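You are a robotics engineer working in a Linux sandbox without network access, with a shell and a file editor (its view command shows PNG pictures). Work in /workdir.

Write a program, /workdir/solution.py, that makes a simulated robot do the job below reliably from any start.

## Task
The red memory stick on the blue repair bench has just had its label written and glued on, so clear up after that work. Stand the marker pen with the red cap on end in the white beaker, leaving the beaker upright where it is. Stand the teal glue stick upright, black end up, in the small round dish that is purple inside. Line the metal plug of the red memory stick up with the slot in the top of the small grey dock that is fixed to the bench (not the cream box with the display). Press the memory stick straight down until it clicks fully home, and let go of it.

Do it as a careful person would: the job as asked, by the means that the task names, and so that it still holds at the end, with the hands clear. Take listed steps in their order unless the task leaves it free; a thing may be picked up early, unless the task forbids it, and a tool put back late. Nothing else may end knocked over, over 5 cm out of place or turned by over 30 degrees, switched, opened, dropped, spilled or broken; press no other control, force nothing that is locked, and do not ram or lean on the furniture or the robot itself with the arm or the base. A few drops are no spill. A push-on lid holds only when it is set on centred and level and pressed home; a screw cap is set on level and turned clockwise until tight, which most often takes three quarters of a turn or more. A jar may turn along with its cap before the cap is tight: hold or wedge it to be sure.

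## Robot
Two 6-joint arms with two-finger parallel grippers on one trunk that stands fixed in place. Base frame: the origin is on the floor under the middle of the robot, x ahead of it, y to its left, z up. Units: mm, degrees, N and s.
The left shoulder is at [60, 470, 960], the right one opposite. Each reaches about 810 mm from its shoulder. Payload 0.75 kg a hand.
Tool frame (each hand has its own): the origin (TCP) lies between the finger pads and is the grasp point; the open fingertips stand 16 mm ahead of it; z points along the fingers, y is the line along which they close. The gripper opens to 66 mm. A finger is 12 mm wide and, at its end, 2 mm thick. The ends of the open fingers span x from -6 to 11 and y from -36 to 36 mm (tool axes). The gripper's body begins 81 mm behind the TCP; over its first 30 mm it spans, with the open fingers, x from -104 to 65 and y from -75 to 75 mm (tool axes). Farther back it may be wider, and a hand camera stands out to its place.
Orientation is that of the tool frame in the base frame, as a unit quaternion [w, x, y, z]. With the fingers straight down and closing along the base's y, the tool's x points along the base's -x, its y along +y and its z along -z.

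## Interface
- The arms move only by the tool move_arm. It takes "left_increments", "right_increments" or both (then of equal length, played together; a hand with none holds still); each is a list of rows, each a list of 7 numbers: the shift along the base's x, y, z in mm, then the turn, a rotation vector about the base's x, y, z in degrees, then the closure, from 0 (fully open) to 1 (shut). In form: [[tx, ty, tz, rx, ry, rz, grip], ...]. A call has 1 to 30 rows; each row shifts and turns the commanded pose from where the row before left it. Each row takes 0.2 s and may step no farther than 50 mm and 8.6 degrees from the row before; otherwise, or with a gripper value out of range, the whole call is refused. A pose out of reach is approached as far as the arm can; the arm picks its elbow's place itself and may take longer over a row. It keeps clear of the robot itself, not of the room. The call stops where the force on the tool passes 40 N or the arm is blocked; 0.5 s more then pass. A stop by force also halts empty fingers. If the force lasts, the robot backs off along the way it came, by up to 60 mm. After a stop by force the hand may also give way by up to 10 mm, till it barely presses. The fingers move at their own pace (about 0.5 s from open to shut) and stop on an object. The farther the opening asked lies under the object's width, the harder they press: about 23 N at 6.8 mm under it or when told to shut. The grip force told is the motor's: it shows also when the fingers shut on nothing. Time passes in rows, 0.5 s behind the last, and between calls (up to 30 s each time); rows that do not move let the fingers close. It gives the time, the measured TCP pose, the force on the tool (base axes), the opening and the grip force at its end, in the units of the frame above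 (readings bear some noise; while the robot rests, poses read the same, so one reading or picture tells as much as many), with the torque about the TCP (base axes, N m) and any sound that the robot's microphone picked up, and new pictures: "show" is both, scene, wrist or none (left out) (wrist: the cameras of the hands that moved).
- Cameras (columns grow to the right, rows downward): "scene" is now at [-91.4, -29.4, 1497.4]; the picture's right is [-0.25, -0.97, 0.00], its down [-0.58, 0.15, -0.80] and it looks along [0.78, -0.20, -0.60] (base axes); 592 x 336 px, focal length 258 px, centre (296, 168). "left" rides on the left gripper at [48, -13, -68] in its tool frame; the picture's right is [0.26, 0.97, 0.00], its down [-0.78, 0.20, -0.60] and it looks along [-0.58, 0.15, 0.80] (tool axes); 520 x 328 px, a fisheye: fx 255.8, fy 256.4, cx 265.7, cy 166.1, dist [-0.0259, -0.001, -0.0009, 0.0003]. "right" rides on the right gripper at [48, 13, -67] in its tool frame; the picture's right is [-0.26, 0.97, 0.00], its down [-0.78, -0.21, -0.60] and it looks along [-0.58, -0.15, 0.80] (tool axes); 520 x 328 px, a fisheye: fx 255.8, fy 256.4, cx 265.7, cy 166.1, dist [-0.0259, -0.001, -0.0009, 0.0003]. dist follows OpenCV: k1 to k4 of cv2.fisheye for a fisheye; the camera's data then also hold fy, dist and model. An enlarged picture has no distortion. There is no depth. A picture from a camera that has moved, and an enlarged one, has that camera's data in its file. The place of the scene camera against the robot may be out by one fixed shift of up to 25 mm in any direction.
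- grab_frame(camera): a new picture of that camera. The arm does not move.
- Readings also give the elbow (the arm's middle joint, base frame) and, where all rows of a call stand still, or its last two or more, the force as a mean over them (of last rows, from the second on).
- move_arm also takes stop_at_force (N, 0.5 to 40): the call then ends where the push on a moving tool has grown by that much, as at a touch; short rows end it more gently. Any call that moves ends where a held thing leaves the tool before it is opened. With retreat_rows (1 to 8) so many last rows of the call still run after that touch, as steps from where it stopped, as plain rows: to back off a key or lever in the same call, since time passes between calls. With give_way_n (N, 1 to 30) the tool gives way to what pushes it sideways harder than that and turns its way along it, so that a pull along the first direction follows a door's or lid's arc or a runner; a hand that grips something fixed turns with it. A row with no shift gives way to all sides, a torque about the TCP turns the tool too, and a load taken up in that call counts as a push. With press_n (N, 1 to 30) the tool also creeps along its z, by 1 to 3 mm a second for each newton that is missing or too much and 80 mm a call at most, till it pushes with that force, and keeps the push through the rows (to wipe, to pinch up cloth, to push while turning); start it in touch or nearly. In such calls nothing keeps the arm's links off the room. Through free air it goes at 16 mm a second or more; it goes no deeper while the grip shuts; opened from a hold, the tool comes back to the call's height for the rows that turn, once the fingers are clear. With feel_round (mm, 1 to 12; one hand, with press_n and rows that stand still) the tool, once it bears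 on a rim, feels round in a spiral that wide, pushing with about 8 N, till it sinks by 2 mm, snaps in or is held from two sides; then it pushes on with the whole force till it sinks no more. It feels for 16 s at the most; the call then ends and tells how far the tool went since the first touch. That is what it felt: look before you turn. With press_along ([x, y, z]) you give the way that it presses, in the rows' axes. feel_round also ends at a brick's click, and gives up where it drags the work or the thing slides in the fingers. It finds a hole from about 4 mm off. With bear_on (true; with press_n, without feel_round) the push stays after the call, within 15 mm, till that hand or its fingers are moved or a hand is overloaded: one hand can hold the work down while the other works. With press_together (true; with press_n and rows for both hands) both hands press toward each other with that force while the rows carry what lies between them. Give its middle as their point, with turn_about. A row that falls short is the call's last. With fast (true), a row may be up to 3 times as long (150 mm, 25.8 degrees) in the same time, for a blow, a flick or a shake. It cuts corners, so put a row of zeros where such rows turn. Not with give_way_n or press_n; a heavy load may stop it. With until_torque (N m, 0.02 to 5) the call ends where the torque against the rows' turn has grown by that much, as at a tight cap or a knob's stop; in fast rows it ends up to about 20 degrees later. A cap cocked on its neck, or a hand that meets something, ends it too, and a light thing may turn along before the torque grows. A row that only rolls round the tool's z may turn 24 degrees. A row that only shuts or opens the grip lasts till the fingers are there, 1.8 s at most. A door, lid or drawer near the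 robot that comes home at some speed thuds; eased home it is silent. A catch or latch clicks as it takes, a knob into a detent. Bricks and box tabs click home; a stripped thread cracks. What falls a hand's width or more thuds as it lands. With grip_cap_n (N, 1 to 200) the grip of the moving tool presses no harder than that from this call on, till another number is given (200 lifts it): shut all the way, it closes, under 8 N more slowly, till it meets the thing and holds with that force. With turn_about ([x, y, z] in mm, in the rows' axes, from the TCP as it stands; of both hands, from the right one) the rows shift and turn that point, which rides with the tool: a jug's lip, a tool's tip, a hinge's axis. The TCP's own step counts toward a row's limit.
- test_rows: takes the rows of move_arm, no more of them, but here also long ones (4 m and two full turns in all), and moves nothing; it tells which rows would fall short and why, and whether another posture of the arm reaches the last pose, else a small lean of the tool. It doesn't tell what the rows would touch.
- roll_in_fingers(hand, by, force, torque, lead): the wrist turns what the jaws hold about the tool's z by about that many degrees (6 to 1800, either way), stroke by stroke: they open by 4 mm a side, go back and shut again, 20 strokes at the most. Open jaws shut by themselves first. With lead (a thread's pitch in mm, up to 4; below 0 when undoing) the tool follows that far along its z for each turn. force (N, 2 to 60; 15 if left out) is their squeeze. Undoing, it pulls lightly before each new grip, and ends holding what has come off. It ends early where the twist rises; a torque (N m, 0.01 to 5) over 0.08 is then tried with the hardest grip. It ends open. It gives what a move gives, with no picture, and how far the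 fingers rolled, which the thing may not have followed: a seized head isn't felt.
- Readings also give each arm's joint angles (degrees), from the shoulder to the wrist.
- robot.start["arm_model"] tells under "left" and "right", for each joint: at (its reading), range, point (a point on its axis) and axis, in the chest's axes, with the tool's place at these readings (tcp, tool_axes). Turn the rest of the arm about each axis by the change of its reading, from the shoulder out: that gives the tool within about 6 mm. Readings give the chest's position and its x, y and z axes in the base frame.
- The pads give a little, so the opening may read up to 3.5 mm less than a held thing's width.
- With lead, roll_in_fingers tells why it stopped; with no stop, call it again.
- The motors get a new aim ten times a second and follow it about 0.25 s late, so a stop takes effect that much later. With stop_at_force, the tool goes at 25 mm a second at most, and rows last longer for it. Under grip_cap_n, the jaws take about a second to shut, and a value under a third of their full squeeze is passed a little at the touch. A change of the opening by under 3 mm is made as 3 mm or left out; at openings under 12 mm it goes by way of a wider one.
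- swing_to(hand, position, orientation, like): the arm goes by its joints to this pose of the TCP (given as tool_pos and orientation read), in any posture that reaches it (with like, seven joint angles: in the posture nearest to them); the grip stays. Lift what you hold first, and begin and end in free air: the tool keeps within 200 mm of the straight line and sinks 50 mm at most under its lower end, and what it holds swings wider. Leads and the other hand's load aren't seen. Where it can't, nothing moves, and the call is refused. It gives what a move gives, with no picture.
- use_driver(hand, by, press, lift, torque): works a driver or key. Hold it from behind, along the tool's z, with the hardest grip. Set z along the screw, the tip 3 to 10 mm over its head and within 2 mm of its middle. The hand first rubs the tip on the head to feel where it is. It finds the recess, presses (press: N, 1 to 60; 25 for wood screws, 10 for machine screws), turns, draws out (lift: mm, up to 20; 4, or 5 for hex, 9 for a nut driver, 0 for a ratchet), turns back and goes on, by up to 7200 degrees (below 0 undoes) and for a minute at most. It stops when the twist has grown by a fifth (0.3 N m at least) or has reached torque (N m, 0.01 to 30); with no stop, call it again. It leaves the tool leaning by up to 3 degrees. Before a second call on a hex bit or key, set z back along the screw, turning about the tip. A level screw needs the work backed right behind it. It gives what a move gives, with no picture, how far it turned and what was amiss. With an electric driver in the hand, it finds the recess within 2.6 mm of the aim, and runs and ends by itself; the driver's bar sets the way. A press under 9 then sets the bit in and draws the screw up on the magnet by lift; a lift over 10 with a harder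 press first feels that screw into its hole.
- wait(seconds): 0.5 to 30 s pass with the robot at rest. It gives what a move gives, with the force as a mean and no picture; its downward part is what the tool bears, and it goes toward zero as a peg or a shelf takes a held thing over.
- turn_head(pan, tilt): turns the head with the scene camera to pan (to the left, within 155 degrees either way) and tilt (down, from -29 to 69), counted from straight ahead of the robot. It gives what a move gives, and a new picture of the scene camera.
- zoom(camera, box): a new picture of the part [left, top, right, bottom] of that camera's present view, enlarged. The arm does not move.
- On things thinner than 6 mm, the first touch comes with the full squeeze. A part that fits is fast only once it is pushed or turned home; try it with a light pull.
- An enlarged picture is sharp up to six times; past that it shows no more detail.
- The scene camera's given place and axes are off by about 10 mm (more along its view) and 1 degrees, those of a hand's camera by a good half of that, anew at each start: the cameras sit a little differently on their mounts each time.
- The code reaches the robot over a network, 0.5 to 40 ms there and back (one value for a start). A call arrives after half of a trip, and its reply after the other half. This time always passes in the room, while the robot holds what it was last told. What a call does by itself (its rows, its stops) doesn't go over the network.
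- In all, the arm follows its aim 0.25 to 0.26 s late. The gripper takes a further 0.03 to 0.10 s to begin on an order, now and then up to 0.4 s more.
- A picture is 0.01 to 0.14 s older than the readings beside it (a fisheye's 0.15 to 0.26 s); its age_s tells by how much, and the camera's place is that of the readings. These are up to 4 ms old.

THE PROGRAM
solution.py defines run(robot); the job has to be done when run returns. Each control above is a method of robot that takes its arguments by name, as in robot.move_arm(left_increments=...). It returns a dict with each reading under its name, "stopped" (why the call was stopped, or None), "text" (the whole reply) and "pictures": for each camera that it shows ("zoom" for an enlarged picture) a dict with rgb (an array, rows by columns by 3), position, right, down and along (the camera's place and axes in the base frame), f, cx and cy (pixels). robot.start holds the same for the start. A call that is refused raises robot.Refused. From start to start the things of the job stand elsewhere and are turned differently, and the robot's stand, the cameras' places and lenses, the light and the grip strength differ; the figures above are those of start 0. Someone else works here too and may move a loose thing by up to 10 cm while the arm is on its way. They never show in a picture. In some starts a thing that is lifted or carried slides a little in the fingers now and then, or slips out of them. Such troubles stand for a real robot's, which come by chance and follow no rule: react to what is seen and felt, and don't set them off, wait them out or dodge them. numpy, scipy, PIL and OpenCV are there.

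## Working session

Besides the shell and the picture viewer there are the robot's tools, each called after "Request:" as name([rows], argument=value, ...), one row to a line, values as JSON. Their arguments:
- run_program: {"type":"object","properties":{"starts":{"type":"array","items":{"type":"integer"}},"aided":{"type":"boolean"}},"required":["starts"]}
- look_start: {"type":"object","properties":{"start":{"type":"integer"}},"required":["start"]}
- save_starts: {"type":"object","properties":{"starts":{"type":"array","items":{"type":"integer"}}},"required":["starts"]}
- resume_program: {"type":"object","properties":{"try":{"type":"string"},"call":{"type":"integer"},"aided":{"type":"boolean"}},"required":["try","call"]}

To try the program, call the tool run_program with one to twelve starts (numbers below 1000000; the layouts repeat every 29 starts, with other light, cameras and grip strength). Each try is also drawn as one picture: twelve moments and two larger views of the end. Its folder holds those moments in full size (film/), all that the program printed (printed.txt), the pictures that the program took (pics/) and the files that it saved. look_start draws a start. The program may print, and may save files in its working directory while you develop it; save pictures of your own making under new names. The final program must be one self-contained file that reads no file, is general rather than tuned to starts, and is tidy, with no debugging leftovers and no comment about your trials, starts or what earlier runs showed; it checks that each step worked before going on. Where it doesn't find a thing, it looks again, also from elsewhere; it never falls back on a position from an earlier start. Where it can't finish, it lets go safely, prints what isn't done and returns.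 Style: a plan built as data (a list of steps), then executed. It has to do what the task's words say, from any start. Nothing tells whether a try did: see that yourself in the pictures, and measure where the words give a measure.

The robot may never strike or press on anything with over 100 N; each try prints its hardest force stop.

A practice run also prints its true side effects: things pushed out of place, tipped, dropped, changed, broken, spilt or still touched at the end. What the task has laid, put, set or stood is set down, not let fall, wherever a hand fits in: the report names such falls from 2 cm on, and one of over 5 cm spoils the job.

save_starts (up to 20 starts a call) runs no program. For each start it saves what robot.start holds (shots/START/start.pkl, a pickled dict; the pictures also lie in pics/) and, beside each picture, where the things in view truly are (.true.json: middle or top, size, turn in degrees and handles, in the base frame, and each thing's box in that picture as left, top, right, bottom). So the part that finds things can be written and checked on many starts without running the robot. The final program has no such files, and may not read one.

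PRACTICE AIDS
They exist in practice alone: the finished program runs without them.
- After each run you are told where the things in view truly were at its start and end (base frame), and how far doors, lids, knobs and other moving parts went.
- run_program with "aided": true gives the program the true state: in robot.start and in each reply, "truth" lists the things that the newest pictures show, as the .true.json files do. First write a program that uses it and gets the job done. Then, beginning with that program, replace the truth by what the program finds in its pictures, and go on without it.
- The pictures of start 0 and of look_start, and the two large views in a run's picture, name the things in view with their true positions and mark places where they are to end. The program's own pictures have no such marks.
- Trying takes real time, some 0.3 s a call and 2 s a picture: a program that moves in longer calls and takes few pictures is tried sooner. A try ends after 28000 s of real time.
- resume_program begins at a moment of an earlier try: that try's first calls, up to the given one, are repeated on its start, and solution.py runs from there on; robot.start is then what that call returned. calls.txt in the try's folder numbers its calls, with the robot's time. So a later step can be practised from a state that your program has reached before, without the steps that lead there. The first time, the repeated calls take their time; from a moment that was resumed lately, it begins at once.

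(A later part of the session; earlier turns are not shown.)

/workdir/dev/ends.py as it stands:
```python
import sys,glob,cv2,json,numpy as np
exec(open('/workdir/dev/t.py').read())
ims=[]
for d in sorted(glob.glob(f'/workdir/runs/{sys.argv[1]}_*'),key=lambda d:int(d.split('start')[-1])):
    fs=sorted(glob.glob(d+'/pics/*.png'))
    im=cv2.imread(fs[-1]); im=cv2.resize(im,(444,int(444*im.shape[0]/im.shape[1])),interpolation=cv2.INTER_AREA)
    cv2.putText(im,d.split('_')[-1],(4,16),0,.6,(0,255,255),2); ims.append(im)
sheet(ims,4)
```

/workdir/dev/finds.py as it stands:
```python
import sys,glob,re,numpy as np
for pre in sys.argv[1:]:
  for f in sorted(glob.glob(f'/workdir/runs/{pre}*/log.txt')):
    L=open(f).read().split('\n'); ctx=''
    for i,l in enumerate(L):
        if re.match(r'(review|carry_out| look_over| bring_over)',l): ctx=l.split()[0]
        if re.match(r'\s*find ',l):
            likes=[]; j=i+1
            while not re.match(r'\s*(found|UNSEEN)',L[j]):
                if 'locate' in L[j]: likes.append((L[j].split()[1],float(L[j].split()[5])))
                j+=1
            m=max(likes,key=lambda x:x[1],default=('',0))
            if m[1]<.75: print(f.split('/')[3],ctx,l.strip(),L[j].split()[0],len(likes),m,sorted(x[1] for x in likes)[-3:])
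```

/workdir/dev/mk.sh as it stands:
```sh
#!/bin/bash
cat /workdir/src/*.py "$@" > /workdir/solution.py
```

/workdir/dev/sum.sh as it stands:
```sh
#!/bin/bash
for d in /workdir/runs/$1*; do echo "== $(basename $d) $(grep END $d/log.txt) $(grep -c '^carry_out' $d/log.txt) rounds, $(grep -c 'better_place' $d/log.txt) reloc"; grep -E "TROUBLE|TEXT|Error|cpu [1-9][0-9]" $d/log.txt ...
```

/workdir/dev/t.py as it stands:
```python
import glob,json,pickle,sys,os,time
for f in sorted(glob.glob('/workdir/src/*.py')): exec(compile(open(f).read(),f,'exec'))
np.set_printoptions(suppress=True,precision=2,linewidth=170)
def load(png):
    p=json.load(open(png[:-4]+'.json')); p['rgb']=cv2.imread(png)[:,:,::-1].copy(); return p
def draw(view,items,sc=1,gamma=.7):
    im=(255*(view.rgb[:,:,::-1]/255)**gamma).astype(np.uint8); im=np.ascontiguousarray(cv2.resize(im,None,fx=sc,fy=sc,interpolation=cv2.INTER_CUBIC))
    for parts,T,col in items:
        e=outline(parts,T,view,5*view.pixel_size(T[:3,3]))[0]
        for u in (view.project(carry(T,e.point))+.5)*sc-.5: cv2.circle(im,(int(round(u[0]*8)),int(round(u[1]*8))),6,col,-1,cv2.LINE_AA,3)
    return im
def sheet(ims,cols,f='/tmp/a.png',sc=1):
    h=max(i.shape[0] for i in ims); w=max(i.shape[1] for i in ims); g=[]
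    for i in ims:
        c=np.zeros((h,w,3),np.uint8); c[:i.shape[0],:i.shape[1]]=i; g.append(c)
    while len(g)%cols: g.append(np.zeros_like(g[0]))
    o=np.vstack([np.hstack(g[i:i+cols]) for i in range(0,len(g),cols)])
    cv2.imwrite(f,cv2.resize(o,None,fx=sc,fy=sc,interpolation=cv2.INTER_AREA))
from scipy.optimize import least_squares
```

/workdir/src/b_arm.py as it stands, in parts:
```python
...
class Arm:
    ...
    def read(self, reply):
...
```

```bash
cd /workdir; cp /tmp/final_036.py solution.py; dev/sum.sh 037; sed -n '/^carry_out pen/,/^review/p' runs/037_start103/log.txt | cut -c1-190 | head -75; python3 dev/finds.py 037 | cut -c1-150
```

```text
== 037_start103 END calls 135 cpu 88.05 stick (array([552., 127., 946.]), 44.0, 0) 3 rounds, 0 reloc
   cpu 11.69
== 037_start110 END calls 344 cpu 191.53 stick (array([552., 127., 946.]), 45.0, 0) 3 rounds, 0 reloc
carry_out pen #17
 best_way pen #18
  -> grip(right m2.89 op34 at[  2.4   9.6 -61.7] z[-0.21, -0.84, 0.5] x[-0.12, -0.49, -0.87])
  cpu 6.17
 look_over grip(right m2.89 op34 at[  2.4   9.6 -61.7] z[-0.21, -0.84, 0.5] x[-0.12, -0.49, -0.87]) marker pen #18
  look_at right #18
   travel right #18
    q [ 19.1  16.5  78.2  28.6  68.9 -86.1] err [-0.5  0.5 -0.2  0.6  1.9  0. ] op 66.0
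   take_bearings right #19
    calib [np.float64(0.96), np.float64(0.96), np.float64(0.96)] (array([-11.4,  -3.3,   6.9]), array([ 0.8, -0.7,  0.1]))
     locate v008 cream 14 like 0.82 d [10.3 -5.7  4.9] [ 0.5 -1.9  1. ]
    bias [ 0.1  0.   0.1 -0.3  1.1  1.7 -6.2  8.   0.5 -0.2  0.1 -0.1]
  find beaker #20
    locate v009 white 1 like 1.0 d [-0.2  0.1 -0.1] [-0.2 -0.3  1.6]
   found (array([ 650.9, -228.4,  960. ]), [0.0, 0.0, 1.0]) (array([ 661., -238.,  960.]), 66.0, 0)
  find glue stick #21
    locate v010 teal 3 like 0.9 d [-0.1 -0.  -0.2] [-0.  -1.2  3.4]
   found (array([434.7, 107.1, 949. ]), [0.0, 0.0, 1.0]) (array([445.,  98., 949.]), 94.0, 0)
  sight right marker pen #22
    locate v011 red 3 like 0.93 d [ 0.6  1.2 -0.9] [1.1 0.1 0.2]
 best_way pen #23
  -> grip(right m2.82 op34 at[  2.4   9.6 -61.7] z[-0.21, -0.84, 0.5] x[-0.12, -0.49, -0.87])
  cpu 5.74
 pick grip(right m2.82 op34 at[  2.4   9.6 -61.7] z[-0.21, -0.84, 0.5] x[-0.12, -0.49, -0.87]) marker pen #23
  travel right #24
   q [ 20.7  25.3  81.1  31.1  55.1 -93.6] err [ 0.  -0.2  0.3 -0.4  0.2  0.2] op 34.1
  sight right marker pen #25
    locate v012 red 3 like 0.92 d [-0.2 -0.5 -0.5] [ 1.   0.1 -0.1]
   line err [-1.1  0.5 -1.6] [-0.5  0.1  0.3] op 34.1 F [-15.4  -7.6  -0.3] jr 38
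   line err [1.5 0.8 0.3] [ 0.4 -0.3  0. ] op 34.1 F [14.2  7.  -0.4] jr 38
  sight right marker pen #28
    locate v013 red 3 like 0.91 d [ 0.  -0.2  0.5] [ 0.9  0.1 -0. ]
   line err [-1.1 -0.5 -1.1] [0.  0.1 0.1] op 34.1 F [-14.5  -6.8   0.1] jr 36
   line err [-0.1 -1.3  1.9] [ 0.1 -0.1 -0.2] op 22.4 F [-19.6  -9.6   0.8] jr 36
   line err [ 0.8 -0.5  1.9] [ 0.2 -0.2 -0.2] op 22.2 F [-15.8  -8.8   4.2] jr 36
   line err [ 1.   2.2 -7.6] [-0.2  0.8 -0. ] op 15.6 F [-0.6 -0.7 -8.9] jr 37
  inspect_hold right #35
    locate v014 red 3 like 0.87 d [-0.4  0.4  1. ] [-0.  -0.7 -0.2]
   hold: tool at [  3.2  12.  -61.5] z [-0.21, -0.85, 0.49] op 15.6 est [ 533.5 -108.3  946.3] true (array([ 545., -118.,  946.]), 95.0, 1)
 bring_over pen right #36
  best_seat pen right #36
   -> m1.54 tool z [0.63, 0.61, -0.49] x [0.36, 0.33, 0.87]
  travel right #36
   q [ 13.   24.4  53.1  34.   49.1 139.6] err [ 0.8 -0.4 -0.  -2.8 -1.2  2.3] op 15.6
   cpu 11.69
  inspect_hold right #38
    locate v015 red 3 like 0.88 d [0.2 0.4 0. ] [0.  0.1 0.1]
   hold: tool at [  2.7  12.2 -61.4] z [-0.21, -0.85, 0.49] op 15.6 est [ 652.7 -228.4 1119.1] true (array([ 661., -235., 1119.]), 16.0, 91)
  watch right beaker #39
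   sight right beaker #39
     locate v016 white 1 like 0.99 d [ 0.7 -3.2  0.9] [ 0.  -0.  -0.2]
  line err [-0.3 -1.   0.8] [ 0.2  0.2 -0.2] op 15.6 F [23.   6.4  8. ] jr 31
  line err [-0.  -5.   2.7] [-0.4 -0.2 -0.9] op 15.6 F [-3.3 -1.5  3. ] jr 23
  line err [0.  1.4 0.2] [-0.3 -0.4 -0.2] op 15.6 F [-14.8  -3.   -0.4] jr 23
 let_go right #43
   line err [ 0.2  1.8 -5.4] [0.  0.5 0.4] op 30.6 F [-0.3  0.2 -8.8] jr 29
clear_hands #45
 travel right #45
  q [ 19.6  10.6  51.2   3.1 117.8  56.7] err [-0.4 -0.4 -0.7  3.1  0.3 -2.8] op 30.6
review #46
037_start110 review find dock scene #13 UNSEEN 6 ('v010', 0.38) [0.33, 0.35, 0.38]
037_start110 review find dock scene #23 UNSEEN 6 ('v013', 0.37) [0.34, 0.36, 0.37]
037_start110 review find dock scene #34 UNSEEN 6 ('v020', 0.34) [0.32, 0.34, 0.34]
037_start110 review find dock scene #43 UNSEEN 6 ('v027', 0.34) [0.25, 0.32, 0.34]
037_start110 review find dock scene #54 UNSEEN 6 ('v038', 0.4) [0.36, 0.38, 0.4]
037_start110 review find dock scene #63 UNSEEN 6 ('v041', 0.38) [0.0, 0.0, 0.38]
037_start110 review find dock scene #74 UNSEEN 6 ('v050', 0.39) [0.39, 0.39, 0.39]
037_start110 review find dock scene #83 UNSEEN 6 ('v056', 0.39) [0.39, 0.39, 0.39]
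037_start110 review find dock left #93 found 6 ('v065', 0.72) [0.68, 0.68, 0.72]
037_start110 review find dock scene #140 UNSEEN 7 ('v083', 0.47) [0.39, 0.39, 0.47]
037_start110 review find dock scene #150 UNSEEN 7 ('v091', 0.46) [0.38, 0.38, 0.46]
037_start110 review find dock scene #162 UNSEEN 7 ('v099', 0.47) [0.35, 0.35, 0.47]
037_start110 review find dock scene #172 UNSEEN 7 ('v107', 0.47) [0.34, 0.35, 0.47]
037_start110 review find dock scene #184 UNSEEN 7 ('v115', 0.45) [0.0, 0.12, 0.45]
037_start110 review find dock scene #194 UNSEEN 7 ('v123', 0.45) [0.36, 0.38, 0.45]
037_start110 review find dock scene #206 UNSEEN 7 ('v131', 0.47) [0.39, 0.39, 0.47]
037_start110 review find dock scene #216 UNSEEN 7 ('v139', 0.48) [0.39, 0.39, 0.48]
037_start110 review find dock left #227 UNSEEN 7 ('v147', 0.58) [0.27, 0.57, 0.58]
037_start110 review find dock left #237 UNSEEN 7 ('v155', 0.58) [0.39, 0.57, 0.58]
037_start110 review find dock right #250 found 7 ('v165', 0.62) [0.43, 0.61, 0.62]
```

```bash
cd /workdir; cat > solution.py <<'E'
def run(robot):
    for line in robot.start["text"].split("\n"):
        if line.startswith(("right", "stop", "heard")) and "elbow" not in line:
            print(line)
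    robot.zoom(camera="right", box=[150, 120, 400, 328])
    robot.zoom(camera="scene", box=[290, 140, 470, 240])
E
```

```text
(no output)
```

Request:
resume_program(try="036_start103", call=32, aided=true)

```text
start 103: the program ran to its end; ended at 53 s after 2 calls; force stops 0; side effects: none; picture: runs/038_start103/film.png
truly, at the start (base frame, mm): marker pen middle [542.0, -122.0, 909.0], turned 95.0 degrees; rinsing beaker middle [661.0, -238.0, 960.0], turned 66.0 degrees; bed glue dauber middle [445.0, 98.0, 949.0], turned 94.0 degrees; glue dish middle [506.0, 18.0, 906.0], turned -171.0 degrees; memory stick dock middle [552.0, 127.0, 915.0], turned -135.0 degrees; memory stick middle [418.0, 50.0, 904.0], turned 135.0 degrees
truly, at the end (base frame, mm): marker pen middle [541.0, -122.0, 909.0], turned 94.0 degrees; rinsing beaker middle [661.0, -238.0, 960.0], turned 66.0 degrees; bed glue dauber middle [445.0, 98.0, 949.0], turned 94.0 degrees; glue dish middle [506.0, 18.0, 906.0], turned -171.0 degrees; memory stick dock middle [552.0, 127.0, 915.0], turned -135.0 degrees; writer copy button middle [653.0, 9.0, 944.0], slid to -0.0 (shut 0.0, open 3.0); memory stick middle [418.0, 50.0, 904.0], turned 135.0 degrees; memory stick writer cord middle [806.0, -240.0, 932.0]; writer file dial middle [697.0, 53.0, 950.0], turned to 0.0 degrees (shut 0.0, open 120.0); memory stick writer plug middle [874.0, -337.0, 1090.0], turned -135.0 degrees
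truly, parts that move: writer file dial turns from 0 (shut) to 120 (open) degrees: 0 at the start, 0 to 0 on the way, 0 at the end; writer copy button slides from 0 (shut) to 3 (open) mm: -0 at the start, -0 to -0 on the way, -0 at the end
right_tool_pos: [539.9, -179.8, 919.8]
right_orientation: [-0.267, 0.735, -0.614, -0.104]
right_force: [-23.9, -11.5, 4.1]
right_mean force: [-23.51, -11.34, 3.98]
right_torque: [-0.02, 0.01, -0.15]
right_opening: 24.1
right_gripper_force: 6.2
right_joint angles: [22.7, 29.8, 0.0, 80.5, 32.1, 50.9, -94.0]
right joints allow a turn about the tool's z of: [270.0, -80.0]
```

Request:
resume_program(try="036_start103", call=33, aided=true)

```text
start 103: the program ran to its end; ended at 55 s after 2 calls; force stops 1, the hardest at 40 N; side effects: none; picture: runs/039_start103/film.png
truly, at the start (base frame, mm): marker pen middle [542.0, -122.0, 909.0], turned 95.0 degrees; rinsing beaker middle [661.0, -238.0, 960.0], turned 66.0 degrees; bed glue dauber middle [445.0, 98.0, 949.0], turned 94.0 degrees; glue dish middle [506.0, 18.0, 906.0], turned -171.0 degrees; memory stick dock middle [552.0, 127.0, 915.0], turned -135.0 degrees; memory stick middle [418.0, 50.0, 904.0], turned 135.0 degrees
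truly, at the end (base frame, mm): marker pen middle [541.0, -122.0, 909.0], turned 94.0 degrees; rinsing beaker middle [661.0, -238.0, 960.0], turned 66.0 degrees; bed glue dauber middle [445.0, 98.0, 949.0], turned 94.0 degrees; glue dish middle [506.0, 18.0, 906.0], turned -171.0 degrees; memory stick dock middle [552.0, 127.0, 915.0], turned -135.0 degrees; writer copy button middle [653.0, 9.0, 944.0], slid to -0.0 (shut 0.0, open 3.0); memory stick middle [418.0, 50.0, 904.0], turned 135.0 degrees; memory stick writer cord middle [806.0, -240.0, 932.0]; writer file dial middle [697.0, 53.0, 950.0], turned to 0.0 degrees (shut 0.0, open 120.0); memory stick writer plug middle [874.0, -337.0, 1090.0], turned -135.0 degrees
truly, parts that move: writer file dial turns from 0 (shut) to 120 (open) degrees: 0 at the start, 0 to 0 on the way, 0 at the end; writer copy button slides from 0 (shut) to 3 (open) mm: -0 at the start, -0 to -0 on the way, -0 at the end
right_tool_pos: [540.3, -179.3, 919.4]
right_orientation: [-0.269, 0.737, -0.612, -0.106]
right_force: [1.7, -1.4, 5.7]
right_mean force: [-27.05, -14.0, 7.68]
right_torque: [0.06, -0.03, -0.13]
right_opening: 26.3
right_gripper_force: 2.2
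right_joint angles: [22.6, 30.0, 0.0, 80.3, 32.5, 51.1, -94.7]
right joints allow a turn about the tool's z of: [270.0, -80.0]
stops so far: 1, the hardest at 40 N
stopped in row 3 (right hand): the force on the tool passed its limit at 40 N (the readings are from after the stop); the commanded pose is now the measured one
```

```bash
cd /workdir; cp /tmp/final_036.py solution.py; ls -d runs/03[89]*; ls runs/038*/pics | tail -4; ls runs/039*/pics | tail -4
```

```text
runs/038_start103
runs/039_start103
040_zoom.json
040_zoom.png
041_zoom.json
041_zoom.png
042_zoom.json
042_zoom.png
043_zoom.json
043_zoom.png
```

```bash
cd /workdir; python3 - <<'E'
exec(open('/workdir/dev/t.py').read())
ims=[cv2.imread(f) for f in ('runs/036_start103/pics/033_zoom.png','runs/038_start103/pics/040_zoom.png','runs/039_start103/pics/042_zoom.png','runs/039_start103/pics/043_zoom.png')]
sheet([(255*(i/255)**.65).astype(np.uint8) for i in ims],4)
E
```

```text
(no output)
```

View /tmp/a.png

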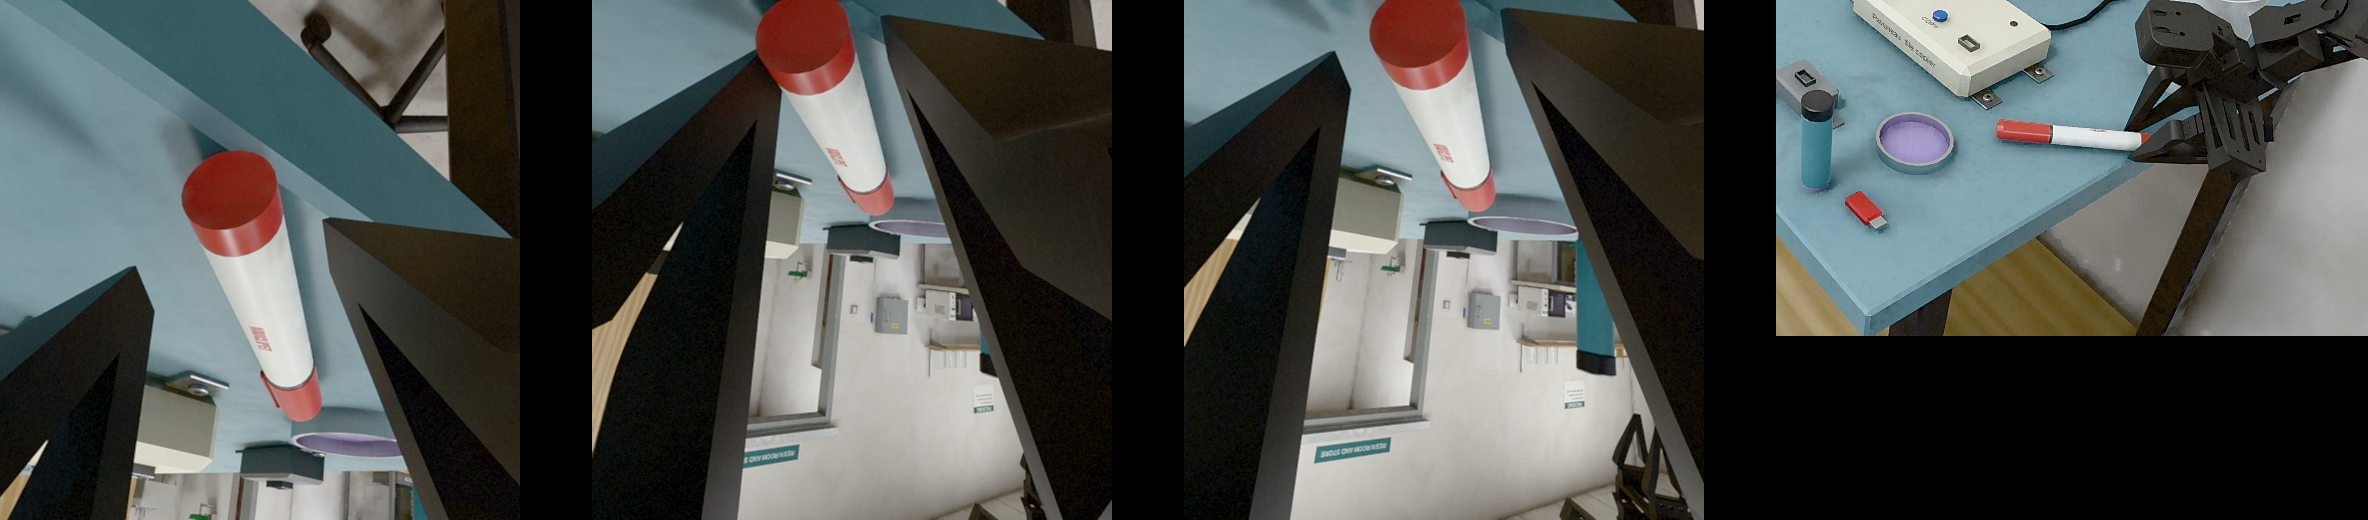

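```bash
cd /workdir; dev/mk.sh; md5sum solution.py /tmp/final_036.py
```

```text
63f3f1af84491e70ce7e175a67c9dca9  solution.py
63f3f1af84491e70ce7e175a67c9dca9  /tmp/final_036.py
```

Request:
run_program(starts=[112,113,114,115,116,117,118,119,120,121,122,123], aided=false)

```text
start 112: the program ran to its end; ended at 216 s after 138 calls; force stops 0; side effects: none; picture: runs/040_start112/film.png
truly, at the start (base frame, mm): marker pen middle [462.0, -56.0, 909.0], turned -12.0 degrees; rinsing beaker middle [644.0, -206.0, 960.0], turned 102.0 degrees; bed glue dauber middle [498.0, 160.0, 949.0], turned -100.0 degrees; glue dish middle [597.0, 95.0, 906.0], turned -53.0 degrees; memory stick dock middle [552.0, 127.0, 915.0], turned -135.0 degrees; first aid cabinet door middle [429.0, -642.0, 1530.0], turned to 0.0 degrees (shut 0.0, open 105.0)
truly, at the end (base frame, mm): marker pen middle [640.0, -202.0, 971.0], turned 41.0 degrees; rinsing beaker middle [644.0, -206.0, 960.0], turned 102.0 degrees; bed glue dauber middle [595.0, 95.0, 952.0], turned -102.0 degrees; glue dish middle [597.0, 95.0, 906.0], turned -53.0 degrees; memory stick dock middle [552.0, 127.0, 915.0], turned -135.0 degrees
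truly, parts that move: first aid cabinet door turns from 0 (shut) to 105 (open) degrees: 0 at the start, 0 to 0 on the way, 0 at the end; writer file dial turns from 0 (shut) to 120 (open) degrees: 0 at the start, 0 to 0 on the way, 0 at the end; writer copy button slides from 0 (shut) to 3 (open) mm: -0 at the start, -0 to -0 on the way, -0 at the end; laptop power button slides from 0 (shut) to 2 (open) mm: -0 at the start, -0 to -0 on the way, -0 at the end
Done: stand the marker pen in the beaker
Done: stand the glue stick in the dish
Done: press the memory stick into the dock

start 113: the program ran to its end; ended at 378 s after 281 calls; force stops 0; side effects: none; picture: runs/040_start113/film.png
truly, at the start (base frame, mm): marker pen middle [576.0, -129.0, 908.0], turned -105.0 degrees; rinsing beaker middle [653.0, -232.0, 960.0], turned 3.0 degrees; bed glue dauber middle [535.0, 82.0, 949.0], turned -160.0 degrees; glue dish middle [580.0, 8.0, 906.0], turned -164.0 degrees; memory stick dock middle [587.0, 92.0, 915.0], turned -135.0 degrees
truly, at the end (base frame, mm): marker pen middle [651.0, -230.0, 971.0], turned -14.0 degrees; rinsing beaker middle [653.0, -232.0, 960.0], turned 3.0 degrees; bed glue dauber middle [580.0, 8.0, 952.0], turned 164.0 degrees; glue dish middle [580.0, 8.0, 906.0], turned -164.0 degrees; memory stick dock middle [587.0, 92.0, 915.0], turned -135.0 degrees
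truly, parts that move: writer copy button slides from 0 (shut) to 3 (open) mm: -0 at the start, -0 to -0 on the way, -0 at the end; writer file dial turns from 0 (shut) to 120 (open) degrees: 0 at the start, 0 to 0 on the way, 0 at the end; laptop power button slides from 0 (shut) to 2 (open) mm: -0 at the start, -0 to -0 on the way, -0 at the end
Trouble: the right arm was stopped in row 5 (right hand): the held thing left the tool; the commanded pose is now the measured one
Done: stand the marker pen in the beaker
Done: stand the glue stick in the dish
Done: press the memory stick into the dock

start 114: the program ran to its end; ended at 226 s after 142 calls; force stops 0; side effects: none; picture: runs/040_start114/film.png
truly, at the start (base frame, mm): marker pen middle [469.0, 23.0, 909.0], turned -36.0 degrees; rinsing beaker middle [610.0, -106.0, 960.0], turned 166.0 degrees; bed glue dauber middle [450.0, 186.0, 949.0], turned 58.0 degrees; glue dish middle [536.0, 71.0, 906.0], turned 145.0 degrees; memory stick dock middle [552.0, 198.0, 915.0], turned -135.0 degrees; memory stick middle [418.0, 121.0, 904.0], turned 135.0 degrees; first aid cabinet door middle [429.0, -571.0, 1530.0], turned to 0.0 degrees (shut 0.0, open 105.0)
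truly, at the end (base frame, mm): marker pen middle [605.0, -102.0, 971.0], turned 86.0 degrees; rinsing beaker middle [610.0, -106.0, 960.0], turned 166.0 degrees; bed glue dauber middle [535.0, 71.0, 952.0], turned 58.0 degrees; glue dish middle [536.0, 71.0, 906.0], turned 145.0 degrees; memory stick dock middle [552.0, 198.0, 915.0], turned -135.0 degrees; memory stick middle [552.0, 198.0, 946.0], turned 43.0 degrees; timing belt middle [707.0, 368.0, 903.0], turned -133.0 degrees; writer copy button middle [653.0, 80.0, 944.0], slid to -0.0 (shut 0.0, open 3.0); writer file dial middle [697.0, 124.0, 950.0], turned to 0.0 degrees (shut 0.0, open 120.0); first aid cabinet door middle [429.0, -571.0, 1530.0], turned to 0.0 degrees (shut 0.0, open 105.0)
truly, parts that move: first aid cabinet door turns from 0 (shut) to 105 (open) degrees: 0 at the start, 0 to 0 on the way, 0 at the end; writer file dial turns from 0 (shut) to 120 (open) degrees: 0 at the start, 0 to 0 on the way, 0 at the end; writer copy button slides from 0 (shut) to 3 (open) mm: -0 at the start, -0 to -0 on the way, -0 at the end; laptop power button slides from 0 (shut) to 2 (open) mm: -0 at the start, -0 to -0 on the way, -0 at the end
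Done: stand the marker pen in the beaker
Done: stand the glue stick in the dish
Done: press the memory stick into the dock

start 115: the program ran to its end; ended at 215 s after 136 calls; force stops 0; side effects: none; picture: runs/040_start115/film.png
truly, at the start (base frame, mm): marker pen middle [461.0, -41.0, 909.0], turned -56.0 degrees; rinsing beaker middle [667.0, -226.0, 960.0], turned 167.0 degrees; bed glue dauber middle [448.0, 132.0, 949.0], turned 7.0 degrees; glue dish middle [587.0, 71.0, 906.0], turned -96.0 degrees; memory stick dock middle [552.0, 127.0, 915.0], turned -135.0 degrees; memory stick middle [418.0, 50.0, 904.0], turned 135.0 degrees
truly, at the end (base frame, mm): marker pen middle [667.0, -225.0, 971.0], turned 4.0 degrees; rinsing beaker middle [667.0, -226.0, 960.0], turned 167.0 degrees; bed glue dauber middle [583.0, 73.0, 952.0], turned -67.0 degrees; glue dish middle [587.0, 71.0, 906.0], turned -96.0 degrees; memory stick dock middle [552.0, 127.0, 915.0], turned -135.0 degrees; memory stick middle [552.0, 127.0, 946.0], turned 42.0 degrees; timing belt middle [707.0, 297.0, 903.0], turned -133.0 degrees
truly, parts that move: writer file dial turns from 0 (shut) to 120 (open) degrees: 0 at the start, 0 to 0 on the way, 0 at the end; writer copy button slides from 0 (shut) to 3 (open) mm: -0 at the start, -0 to -0 on the way, -0 at the end; laptop power button slides from 0 (shut) to 2 (open) mm: -0 at the start, -0 to -0 on the way, -0 at the end
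Done: stand the marker pen in the beaker
Done: stand the glue stick in the dish
Done: press the memory stick into the dock

start 116: the program ran to its end; ended at 279 s after 163 calls; force stops 0; side effects: none; picture: runs/040_start116/film.png
truly, at the start (base frame, mm): marker pen middle [486.0, -71.0, 909.0], turned -39.0 degrees; rinsing beaker middle [645.0, -221.0, 960.0], turned 78.0 degrees; bed glue dauber middle [455.0, 93.0, 949.0], turned -10.0 degrees; glue dish middle [536.0, 0.0, 906.0], turned 169.0 degrees; memory stick dock middle [552.0, 127.0, 915.0], turned -135.0 degrees; first aid cabinet door middle [429.0, -642.0, 1530.0], turned to 0.0 degrees (shut 0.0, open 105.0)
truly, at the end (base frame, mm): marker pen middle [643.0, -218.0, 971.0], turned -18.0 degrees; rinsing beaker middle [645.0, -221.0, 960.0], turned 78.0 degrees; bed glue dauber middle [535.0, 0.0, 952.0], turned 20.0 degrees; glue dish middle [536.0, 0.0, 906.0], turned 169.0 degrees; memory stick dock middle [552.0, 127.0, 915.0], turned -135.0 degrees
truly, parts that move: first aid cabinet door turns from 0 (shut) to 105 (open) degrees: 0 at the start, 0 to 0 on the way, 0 at the end; writer file dial turns from 0 (shut) to 120 (open) degrees: 0 at the start, 0 to 0 on the way, 0 at the end; writer copy button slides from 0 (shut) to 3 (open) mm: -0 at the start, -0 to -0 on the way, -0 at the end; laptop power button slides from 0 (shut) to 2 (open) mm: -0 at the start, -0 to -0 on the way, -0 at the end
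Trouble: the right arm was stopped in row 11 (right hand): the held thing left the tool; the commanded pose is now the measured one
Done: stand the marker pen in the beaker
Done: stand the glue stick in the dish
Done: press the memory stick into the dock

start 117: the program ran to its end; ended at 270 s after 181 calls; force stops 0; side effects: none; picture: runs/040_start117/film.png
truly, at the start (base frame, mm): marker pen middle [477.0, 58.0, 909.0], turned -80.0 degrees; rinsing beaker middle [626.0, -171.0, 960.0], turned 139.0 degrees; bed glue dauber middle [435.0, 158.0, 949.0], turned -147.0 degrees; glue dish middle [581.0, 112.0, 906.0], turned -86.0 degrees; memory stick dock middle [516.0, 163.0, 915.0], turned -135.0 degrees; memory stick middle [382.0, 85.0, 904.0], turned 135.0 degrees; first aid cabinet door middle [393.0, -606.0, 1530.0], turned to 0.0 degrees (shut 0.0, open 105.0)
truly, at the end (base frame, mm): marker pen middle [623.0, -170.0, 971.0], turned -4.0 degrees; rinsing beaker middle [626.0, -171.0, 960.0], turned 139.0 degrees; bed glue dauber middle [579.0, 111.0, 952.0], turned -147.0 degrees; glue dish middle [581.0, 112.0, 906.0], turned -86.0 degrees; memory stick dock middle [516.0, 163.0, 915.0], turned -135.0 degrees; memory stick middle [516.0, 163.0, 946.0], turned 45.0 degrees; timing belt middle [672.0, 332.0, 903.0], turned -133.0 degrees; writer file dial middle [661.0, 88.0, 950.0], turned to 0.0 degrees (shut 0.0, open 120.0); writer copy button middle [617.0, 45.0, 944.0], slid to -0.0 (shut 0.0, open 3.0); first aid cabinet door middle [393.0, -606.0, 1530.0], turned to 0.0 degrees (shut 0.0, open 105.0)
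truly, parts that move: first aid cabinet door turns from 0 (shut) to 105 (open) degrees: 0 at the start, 0 to 0 on the way, 0 at the end; writer file dial turns from 0 (shut) to 120 (open) degrees: 0 at the start, 0 to 0 on the way, 0 at the end; writer copy button slides from 0 (shut) to 3 (open) mm: -0 at the start, -0 to -0 on the way, -0 at the end; laptop power button slides from 0 (shut) to 2 (open) mm: -0 at the start, -0 to -0 on the way, -0 at the end; laptop lid turns from 0 (shut) to 125 (open) degrees: 108.1 at the start, 108.1 to 108.1 on the way, 108.1 at the end
Done: stand the marker pen in the beaker
Done: stand the glue stick in the dish
Done: press the memory stick into the dock

start 118: the program ran to its end; ended at 240 s after 144 calls; force stops 0; side effects: none; picture: runs/040_start118/film.png
truly, at the start (base frame, mm): marker pen middle [467.0, -33.0, 909.0], turned -31.0 degrees; rinsing beaker middle [626.0, -183.0, 960.0], turned 122.0 degrees; bed glue dauber middle [467.0, 139.0, 949.0], turned 158.0 degrees; glue dish middle [566.0, 25.0, 906.0], turned 116.0 degrees; memory stick dock middle [552.0, 127.0, 915.0], turned -135.0 degrees; memory stick middle [418.0, 50.0, 904.0], turned 135.0 degrees; first aid cabinet door middle [429.0, -642.0, 1530.0], turned to 0.0 degrees (shut 0.0, open 105.0)
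truly, at the end (base frame, mm): marker pen middle [626.0, -184.0, 971.0], turned 9.0 degrees; rinsing beaker middle [626.0, -183.0, 960.0], turned 122.0 degrees; bed glue dauber middle [566.0, 26.0, 952.0], turned -144.0 degrees; glue dish middle [566.0, 25.0, 906.0], turned 116.0 degrees; memory stick dock middle [552.0, 127.0, 915.0], turned -135.0 degrees; memory stick middle [552.0, 127.0, 946.0], turned 43.0 degrees; timing belt middle [707.0, 297.0, 903.0], turned -133.0 degrees
truly, parts that move: first aid cabinet door turns from 0 (shut) to 105 (open) degrees: 0 at the start, 0 to 0 on the way, 0 at the end; writer copy button slides from 0 (shut) to 3 (open) mm: -0 at the start, -0 to -0 on the way, -0 at the end; writer file dial turns from 0 (shut) to 120 (open) degrees: 0 at the start, 0 to 0 on the way, 0 at the end; laptop power button slides from 0 (shut) to 2 (open) mm: -0 at the start, -0 to -0 on the way, -0 at the end
Done: stand the marker pen in the beaker
Done: stand the glue stick in the dish
Done: press the memory stick into the dock

start 119: the program ran to its end; ended at 223 s after 139 calls; force stops 0; side effects: none; picture: runs/040_start119/film.png
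truly, at the start (base frame, mm): marker pen middle [465.0, -57.0, 909.0], turned 126.0 degrees; rinsing beaker middle [609.0, -183.0, 960.0], turned -23.0 degrees; bed glue dauber middle [549.0, 185.0, 949.0], turned -42.0 degrees; glue dish middle [587.0, 69.0, 906.0], turned 37.0 degrees; memory stick dock middle [552.0, 127.0, 915.0], turned -135.0 degrees; memory stick middle [418.0, 50.0, 904.0], turned 135.0 degrees; first aid cabinet door middle [429.0, -642.0, 1530.0], turned to 0.0 degrees (shut 0.0, open 105.0)
truly, at the end (base frame, mm): marker pen middle [624.0, -186.0, 970.0], turned -1.0 degrees; rinsing beaker middle [609.0, -183.0, 960.0], turned -23.0 degrees; bed glue dauber middle [586.0, 71.0, 952.0], turned -26.0 degrees; glue dish middle [587.0, 69.0, 906.0], turned 37.0 degrees; memory stick dock middle [552.0, 127.0, 915.0], turned -135.0 degrees; memory stick middle [552.0, 127.0, 946.0], turned 45.0 degrees; timing belt middle [707.0, 297.0, 903.0], turned -133.0 degrees
truly, parts that move: first aid cabinet door turns from 0 (shut) to 105 (open) degrees: 0 at the start, 0 to 0 on the way, 0 at the end; writer file dial turns from 0 (shut) to 120 (open) degrees: 0 at the start, 0 to 0 on the way, 0 at the end; writer copy button slides from 0 (shut) to 3 (open) mm: -0 at the start, -0 to -0 on the way, -0 at the end; laptop power button slides from 0 (shut) to 2 (open) mm: -0 at the start, -0 to -0 on the way, -0 at the end
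Done: stand the marker pen in the beaker
Done: stand the glue stick in the dish
Done: press the memory stick into the dock

start 120: the program ran to its end; ended at 218 s after 139 calls; force stops 0; side effects: none; picture: runs/040_start120/film.png
truly, at the start (base frame, mm): marker pen middle [442.0, -77.0, 909.0], turned 135.0 degrees; rinsing beaker middle [649.0, -190.0, 960.0], turned -53.0 degrees; bed glue dauber middle [470.0, 103.0, 949.0], turned 61.0 degrees; glue dish middle [541.0, 45.0, 906.0], turned 103.0 degrees; memory stick dock middle [552.0, 127.0, 915.0], turned -135.0 degrees; first aid cabinet door middle [429.0, -642.0, 1530.0], turned to 0.0 degrees (shut 0.0, open 105.0)
truly, at the end (base frame, mm): marker pen middle [648.0, -187.0, 971.0], turned -6.0 degrees; rinsing beaker middle [649.0, -190.0, 960.0], turned -53.0 degrees; bed glue dauber middle [540.0, 45.0, 952.0], turned 46.0 degrees; glue dish middle [541.0, 45.0, 906.0], turned 103.0 degrees; memory stick dock middle [552.0, 127.0, 915.0], turned -135.0 degrees
truly, parts that move: first aid cabinet door turns from 0 (shut) to 105 (open) degrees: 0 at the start, 0 to 0 on the way, 0 at the end; writer file dial turns from 0 (shut) to 120 (open) degrees: 0 at the start, 0 to 0 on the way, 0 at the end; writer copy button slides from 0 (shut) to 3 (open) mm: -0 at the start, -0 to -0 on the way, -0 at the end; laptop power button slides from 0 (shut) to 2 (open) mm: -0 at the start, -0 to -0 on the way, -0 at the end
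Done: stand the marker pen in the beaker
Done: stand the glue stick in the dish
Done: press the memory stick into the dock

start 121: the program ran to its end; ended at 376 s after 220 calls; force stops 0; side effects: none; picture: runs/040_start121/film.png
truly, at the start (base frame, mm): marker pen middle [521.0, -43.0, 909.0], turned -36.0 degrees; rinsing beaker middle [680.0, -175.0, 960.0], turned 106.0 degrees; bed glue dauber middle [564.0, 216.0, 949.0], turned 39.0 degrees; glue dish middle [524.0, 76.0, 906.0], turned 136.0 degrees; memory stick dock middle [587.0, 163.0, 915.0], turned -135.0 degrees; first aid cabinet door middle [464.0, -606.0, 1530.0], turned to 0.0 degrees (shut 0.0, open 105.0)
truly, at the end (base frame, mm): marker pen middle [675.0, -175.0, 971.0], turned 10.0 degrees; rinsing beaker middle [667.0, -175.0, 960.0], turned 106.0 degrees; bed glue dauber middle [523.0, 76.0, 952.0], turned 39.0 degrees; glue dish middle [524.0, 76.0, 906.0], turned 136.0 degrees; memory stick dock middle [587.0, 163.0, 915.0], turned -135.0 degrees
truly, parts that move: first aid cabinet door turns from 0 (shut) to 105 (open) degrees: 0 at the start, 0 to 0 on the way, 0 at the end; writer file dial turns from 0 (shut) to 120 (open) degrees: 0 at the start, 0 to 0 on the way, 0 at the end; writer copy button slides from 0 (shut) to 3 (open) mm: -0 at the start, -0 to -0 on the way, -0 at the end; laptop power button slides from 0 (shut) to 2 (open) mm: -0 at the start, -0 to -0 on the way, -0 at the end
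Trouble: the right arm was stopped in row 6 (right hand): the held thing left the tool; the commanded pose is now the measured one
Done: stand the marker pen in the beaker
Done: stand the glue stick in the dish
Done: press the memory stick into the dock

start 122: the program ran to its end; ended at 201 s after 132 calls; force stops 0; side effects: none; picture: runs/040_start122/film.png
truly, at the start (base frame, mm): marker pen middle [481.0, 55.0, 909.0], turned 131.0 degrees; rinsing beaker middle [650.0, -175.0, 960.0], turned 123.0 degrees; bed glue dauber middle [460.0, 198.0, 949.0], turned -35.0 degrees; glue dish middle [549.0, 115.0, 906.0], turned 55.0 degrees; memory stick dock middle [552.0, 198.0, 915.0], turned -135.0 degrees; memory stick middle [418.0, 121.0, 904.0], turned 135.0 degrees; first aid cabinet door middle [429.0, -571.0, 1530.0], turned to 0.0 degrees (shut 0.0, open 105.0)
truly, at the end (base frame, mm): marker pen middle [650.0, -174.0, 971.0], turned 10.0 degrees; rinsing beaker middle [650.0, -175.0, 960.0], turned 123.0 degrees; bed glue dauber middle [549.0, 116.0, 952.0], turned -36.0 degrees; glue dish middle [549.0, 115.0, 906.0], turned 56.0 degrees; memory stick dock middle [552.0, 198.0, 915.0], turned -135.0 degrees; memory stick middle [552.0, 198.0, 946.0], turned 43.0 degrees; timing belt middle [707.0, 368.0, 903.0], turned -133.0 degrees; first aid cabinet door middle [429.0, -571.0, 1530.0], turned to 0.0 degrees (shut 0.0, open 105.0)
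truly, parts that move: first aid cabinet door turns from 0 (shut) to 105 (open) degrees: 0 at the start, 0 to 0 on the way, 0 at the end; writer file dial turns from 0 (shut) to 120 (open) degrees: 0 at the start, 0 to 0 on the way, 0 at the end; writer copy button slides from 0 (shut) to 3 (open) mm: -0 at the start, -0 to -0 on the way, -0 at the end; laptop power button slides from 0 (shut) to 2 (open) mm: -0 at the start, -0 to -0 on the way, -0 at the end
Done: stand the marker pen in the beaker
Done: stand the glue stick in the dish
Done: press the memory stick into the dock

start 123: the program ran to its end; ended at 248 s after 164 calls; force stops 0; side effects: none; picture: runs/040_start123/film.png
truly, at the start (base frame, mm): marker pen middle [481.0, -14.0, 909.0], turned -37.0 degrees; rinsing beaker middle [697.0, -205.0, 960.0], turned -98.0 degrees; bed glue dauber middle [545.0, 226.0, 949.0], turned -86.0 degrees; glue dish middle [530.0, 52.0, 906.0], turned 51.0 degrees; memory stick dock middle [587.0, 163.0, 915.0], turned -135.0 degrees; first aid cabinet door middle [464.0, -606.0, 1530.0], turned to 0.0 degrees (shut 0.0, open 105.0)
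truly, at the end (base frame, mm): marker pen middle [693.0, -205.0, 971.0], turned 52.0 degrees; rinsing beaker middle [697.0, -205.0, 960.0], turned -98.0 degrees; bed glue dauber middle [528.0, 51.0, 952.0], turned -102.0 degrees; glue dish middle [530.0, 52.0, 906.0], turned 51.0 degrees; memory stick dock middle [587.0, 163.0, 915.0], turned -135.0 degrees
truly, parts that move: first aid cabinet door turns from 0 (shut) to 105 (open) degrees: 0 at the start, 0 to 0 on the way, 0 at the end; writer file dial turns from 0 (shut) to 120 (open) degrees: 0 at the start, 0 to 0 on the way, 0 at the end; writer copy button slides from 0 (shut) to 3 (open) mm: -0 at the start, -0 to -0 on the way, -0 at the end; laptop power button slides from 0 (shut) to 2 (open) mm: -0 at the start, -0 to -0 on the way, -0 at the end
Trouble: the left arm was stopped in row 6 (left hand): the held thing left the tool; the commanded pose is now the measured one
Done: stand the marker pen in the beaker
Done: stand the glue stick in the dish
Done: press the memory stick into the dock
```

```bash
cd /workdir; python3 dev/ends.py 040
```

```text
(no output)
```

View /tmp/a.png

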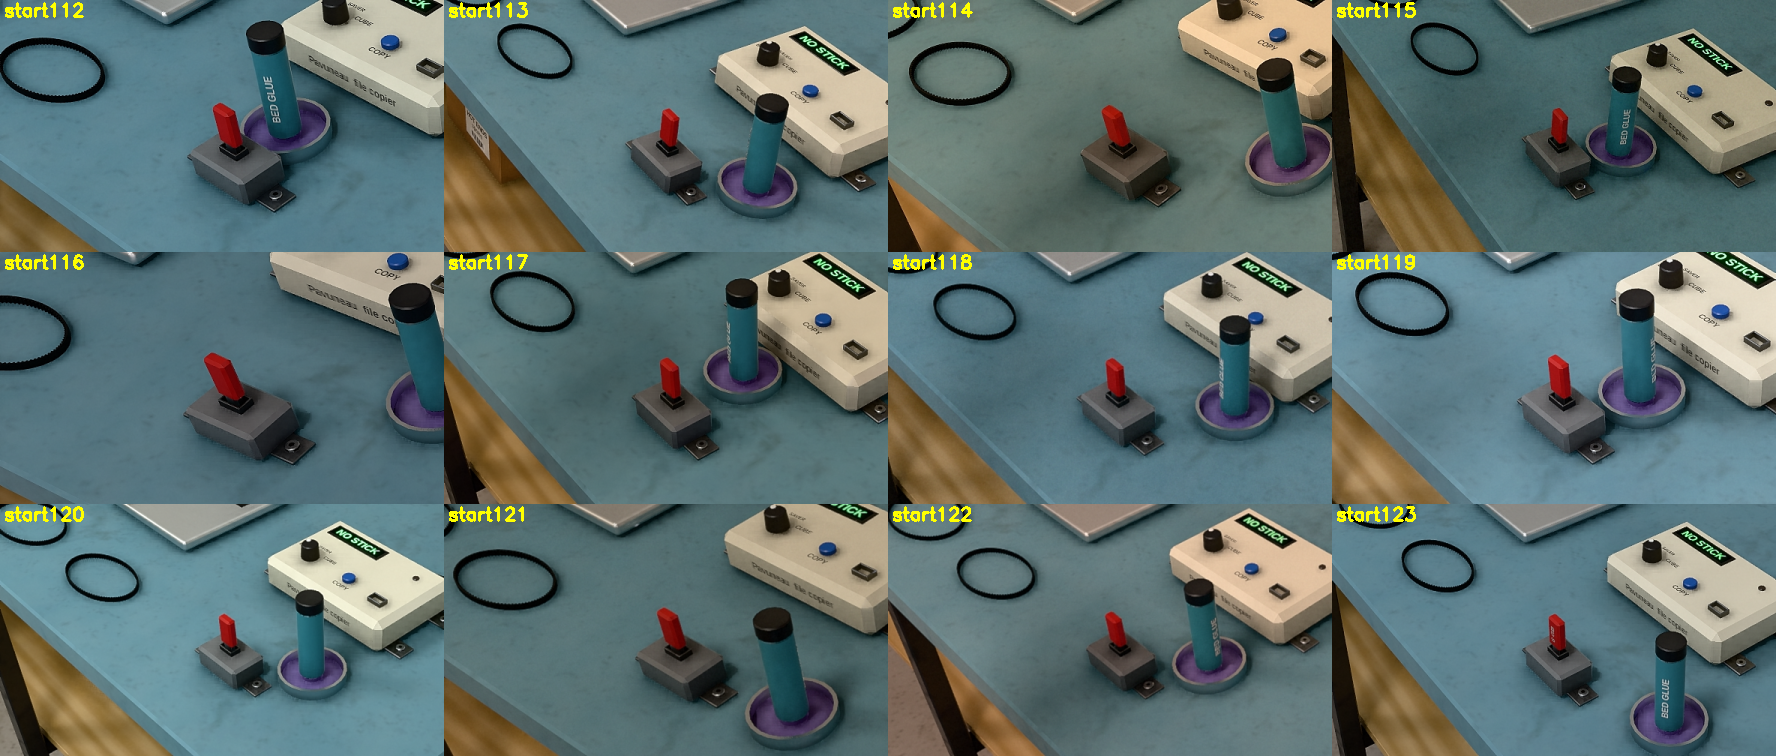

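View /workdir/runs/040_start121/film.png

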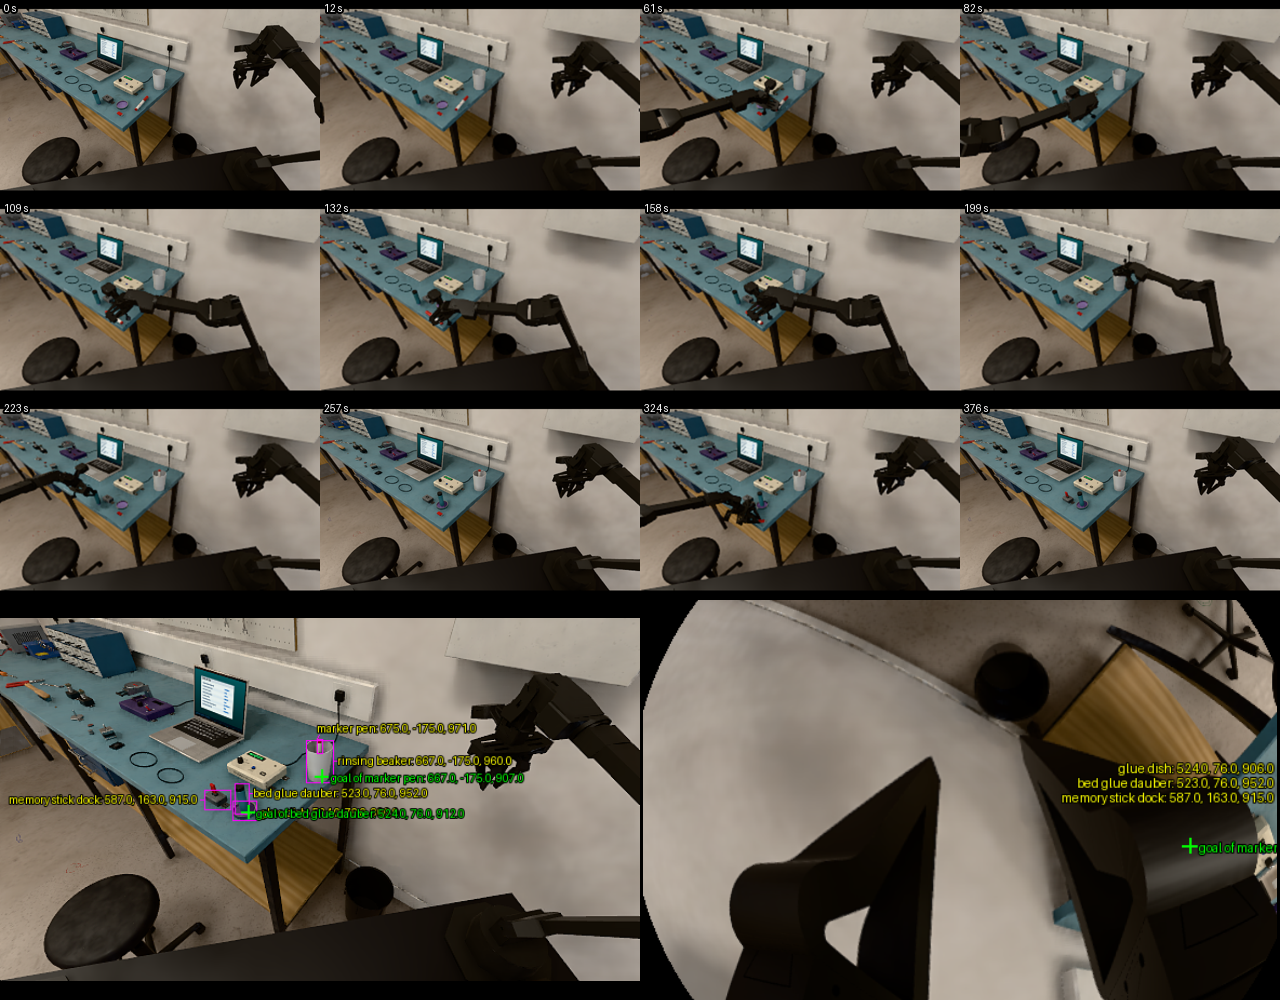

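```bash
cd /workdir; awk '$2>125 && $2<215 {printf "%s:%s:%s ",$1,$2,substr($4,1,4)}' runs/040_start121/calls.txt; echo; ls runs/040_start121/pics/*.png | xargs -n1 basename | awk -F_ '$1>85 && $1<150' | tr '\n' ' '
```

```text
60:126.0:move 61:127.2:move 62:128.3:move 63:129.7:move 64:131.9:move 65:137.2:move 66:137.2:zoom 67:137.8:zoom 68:137.9:zoom 69:138.7:zoom 70:139.3:zoom 71:139.6:zoom 72:140.3:zoom 73:141.0:zoom 74:141.3:zoom 75:141.8:grab 76:149.9:move 77:155.4:move 78:155.5:grab 79:156.9:zoom 80:157.5:zoom 81:158.1:zoom 82:161.6:move 83:163.0:move 84:163.0:zoom 85:165.2:move 86:165.3:zoom 87:167.3:move 88:168.5:move 89:169.6:move 90:170.8:move 91:172.1:move 92:173.9:move 93:173.9:zoom 94:187.7:move 95:188.8:move 96:188.8:zoom 97:190.4:zoom 98:192.3:move 99:193.6:move 100:197.0:move 101:198.5:move 102:199.7:move 103:201.7:move 104:207.9:move 105:208.0:zoom 106:208.6:zoom 107:208.7:zoom 108:209.3:zoom 109:209.6:zoom 110:210.2:zoom 111:210.8:zoom 112:211.1:zoom 113:211.7:grab 114:213.6:move 
086_zoom.png 087_zoom.png 088_scene.png 092_right.png 093_zoom.png 094_zoom.png 095_zoom.png 099_zoom.png 101_zoom.png 109_zoom.png 113_zoom.png 114_zoom.png 123_zoom.png 124_zoom.png 125_zoom.png 126_zoom.png 128_zoom.png 129_zoom.png 130_zoom.png 131_zoom.png 132_scene.png 135_left.png 136_zoom.png 137_zoom.png 141_zoom.png 143_zoom.png 
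```

```bash
cd /workdir; cat > solution.py <<'E'
def run(robot):
    for line in robot.start["text"].split("\n"):
        if line.startswith(("right_tool", "right_force", "right_joint a", "stop", "heard")):
            print(line)
    robot.zoom(camera="scene", box=[260, 90, 360, 170])
E
```

```text
(no output)
```

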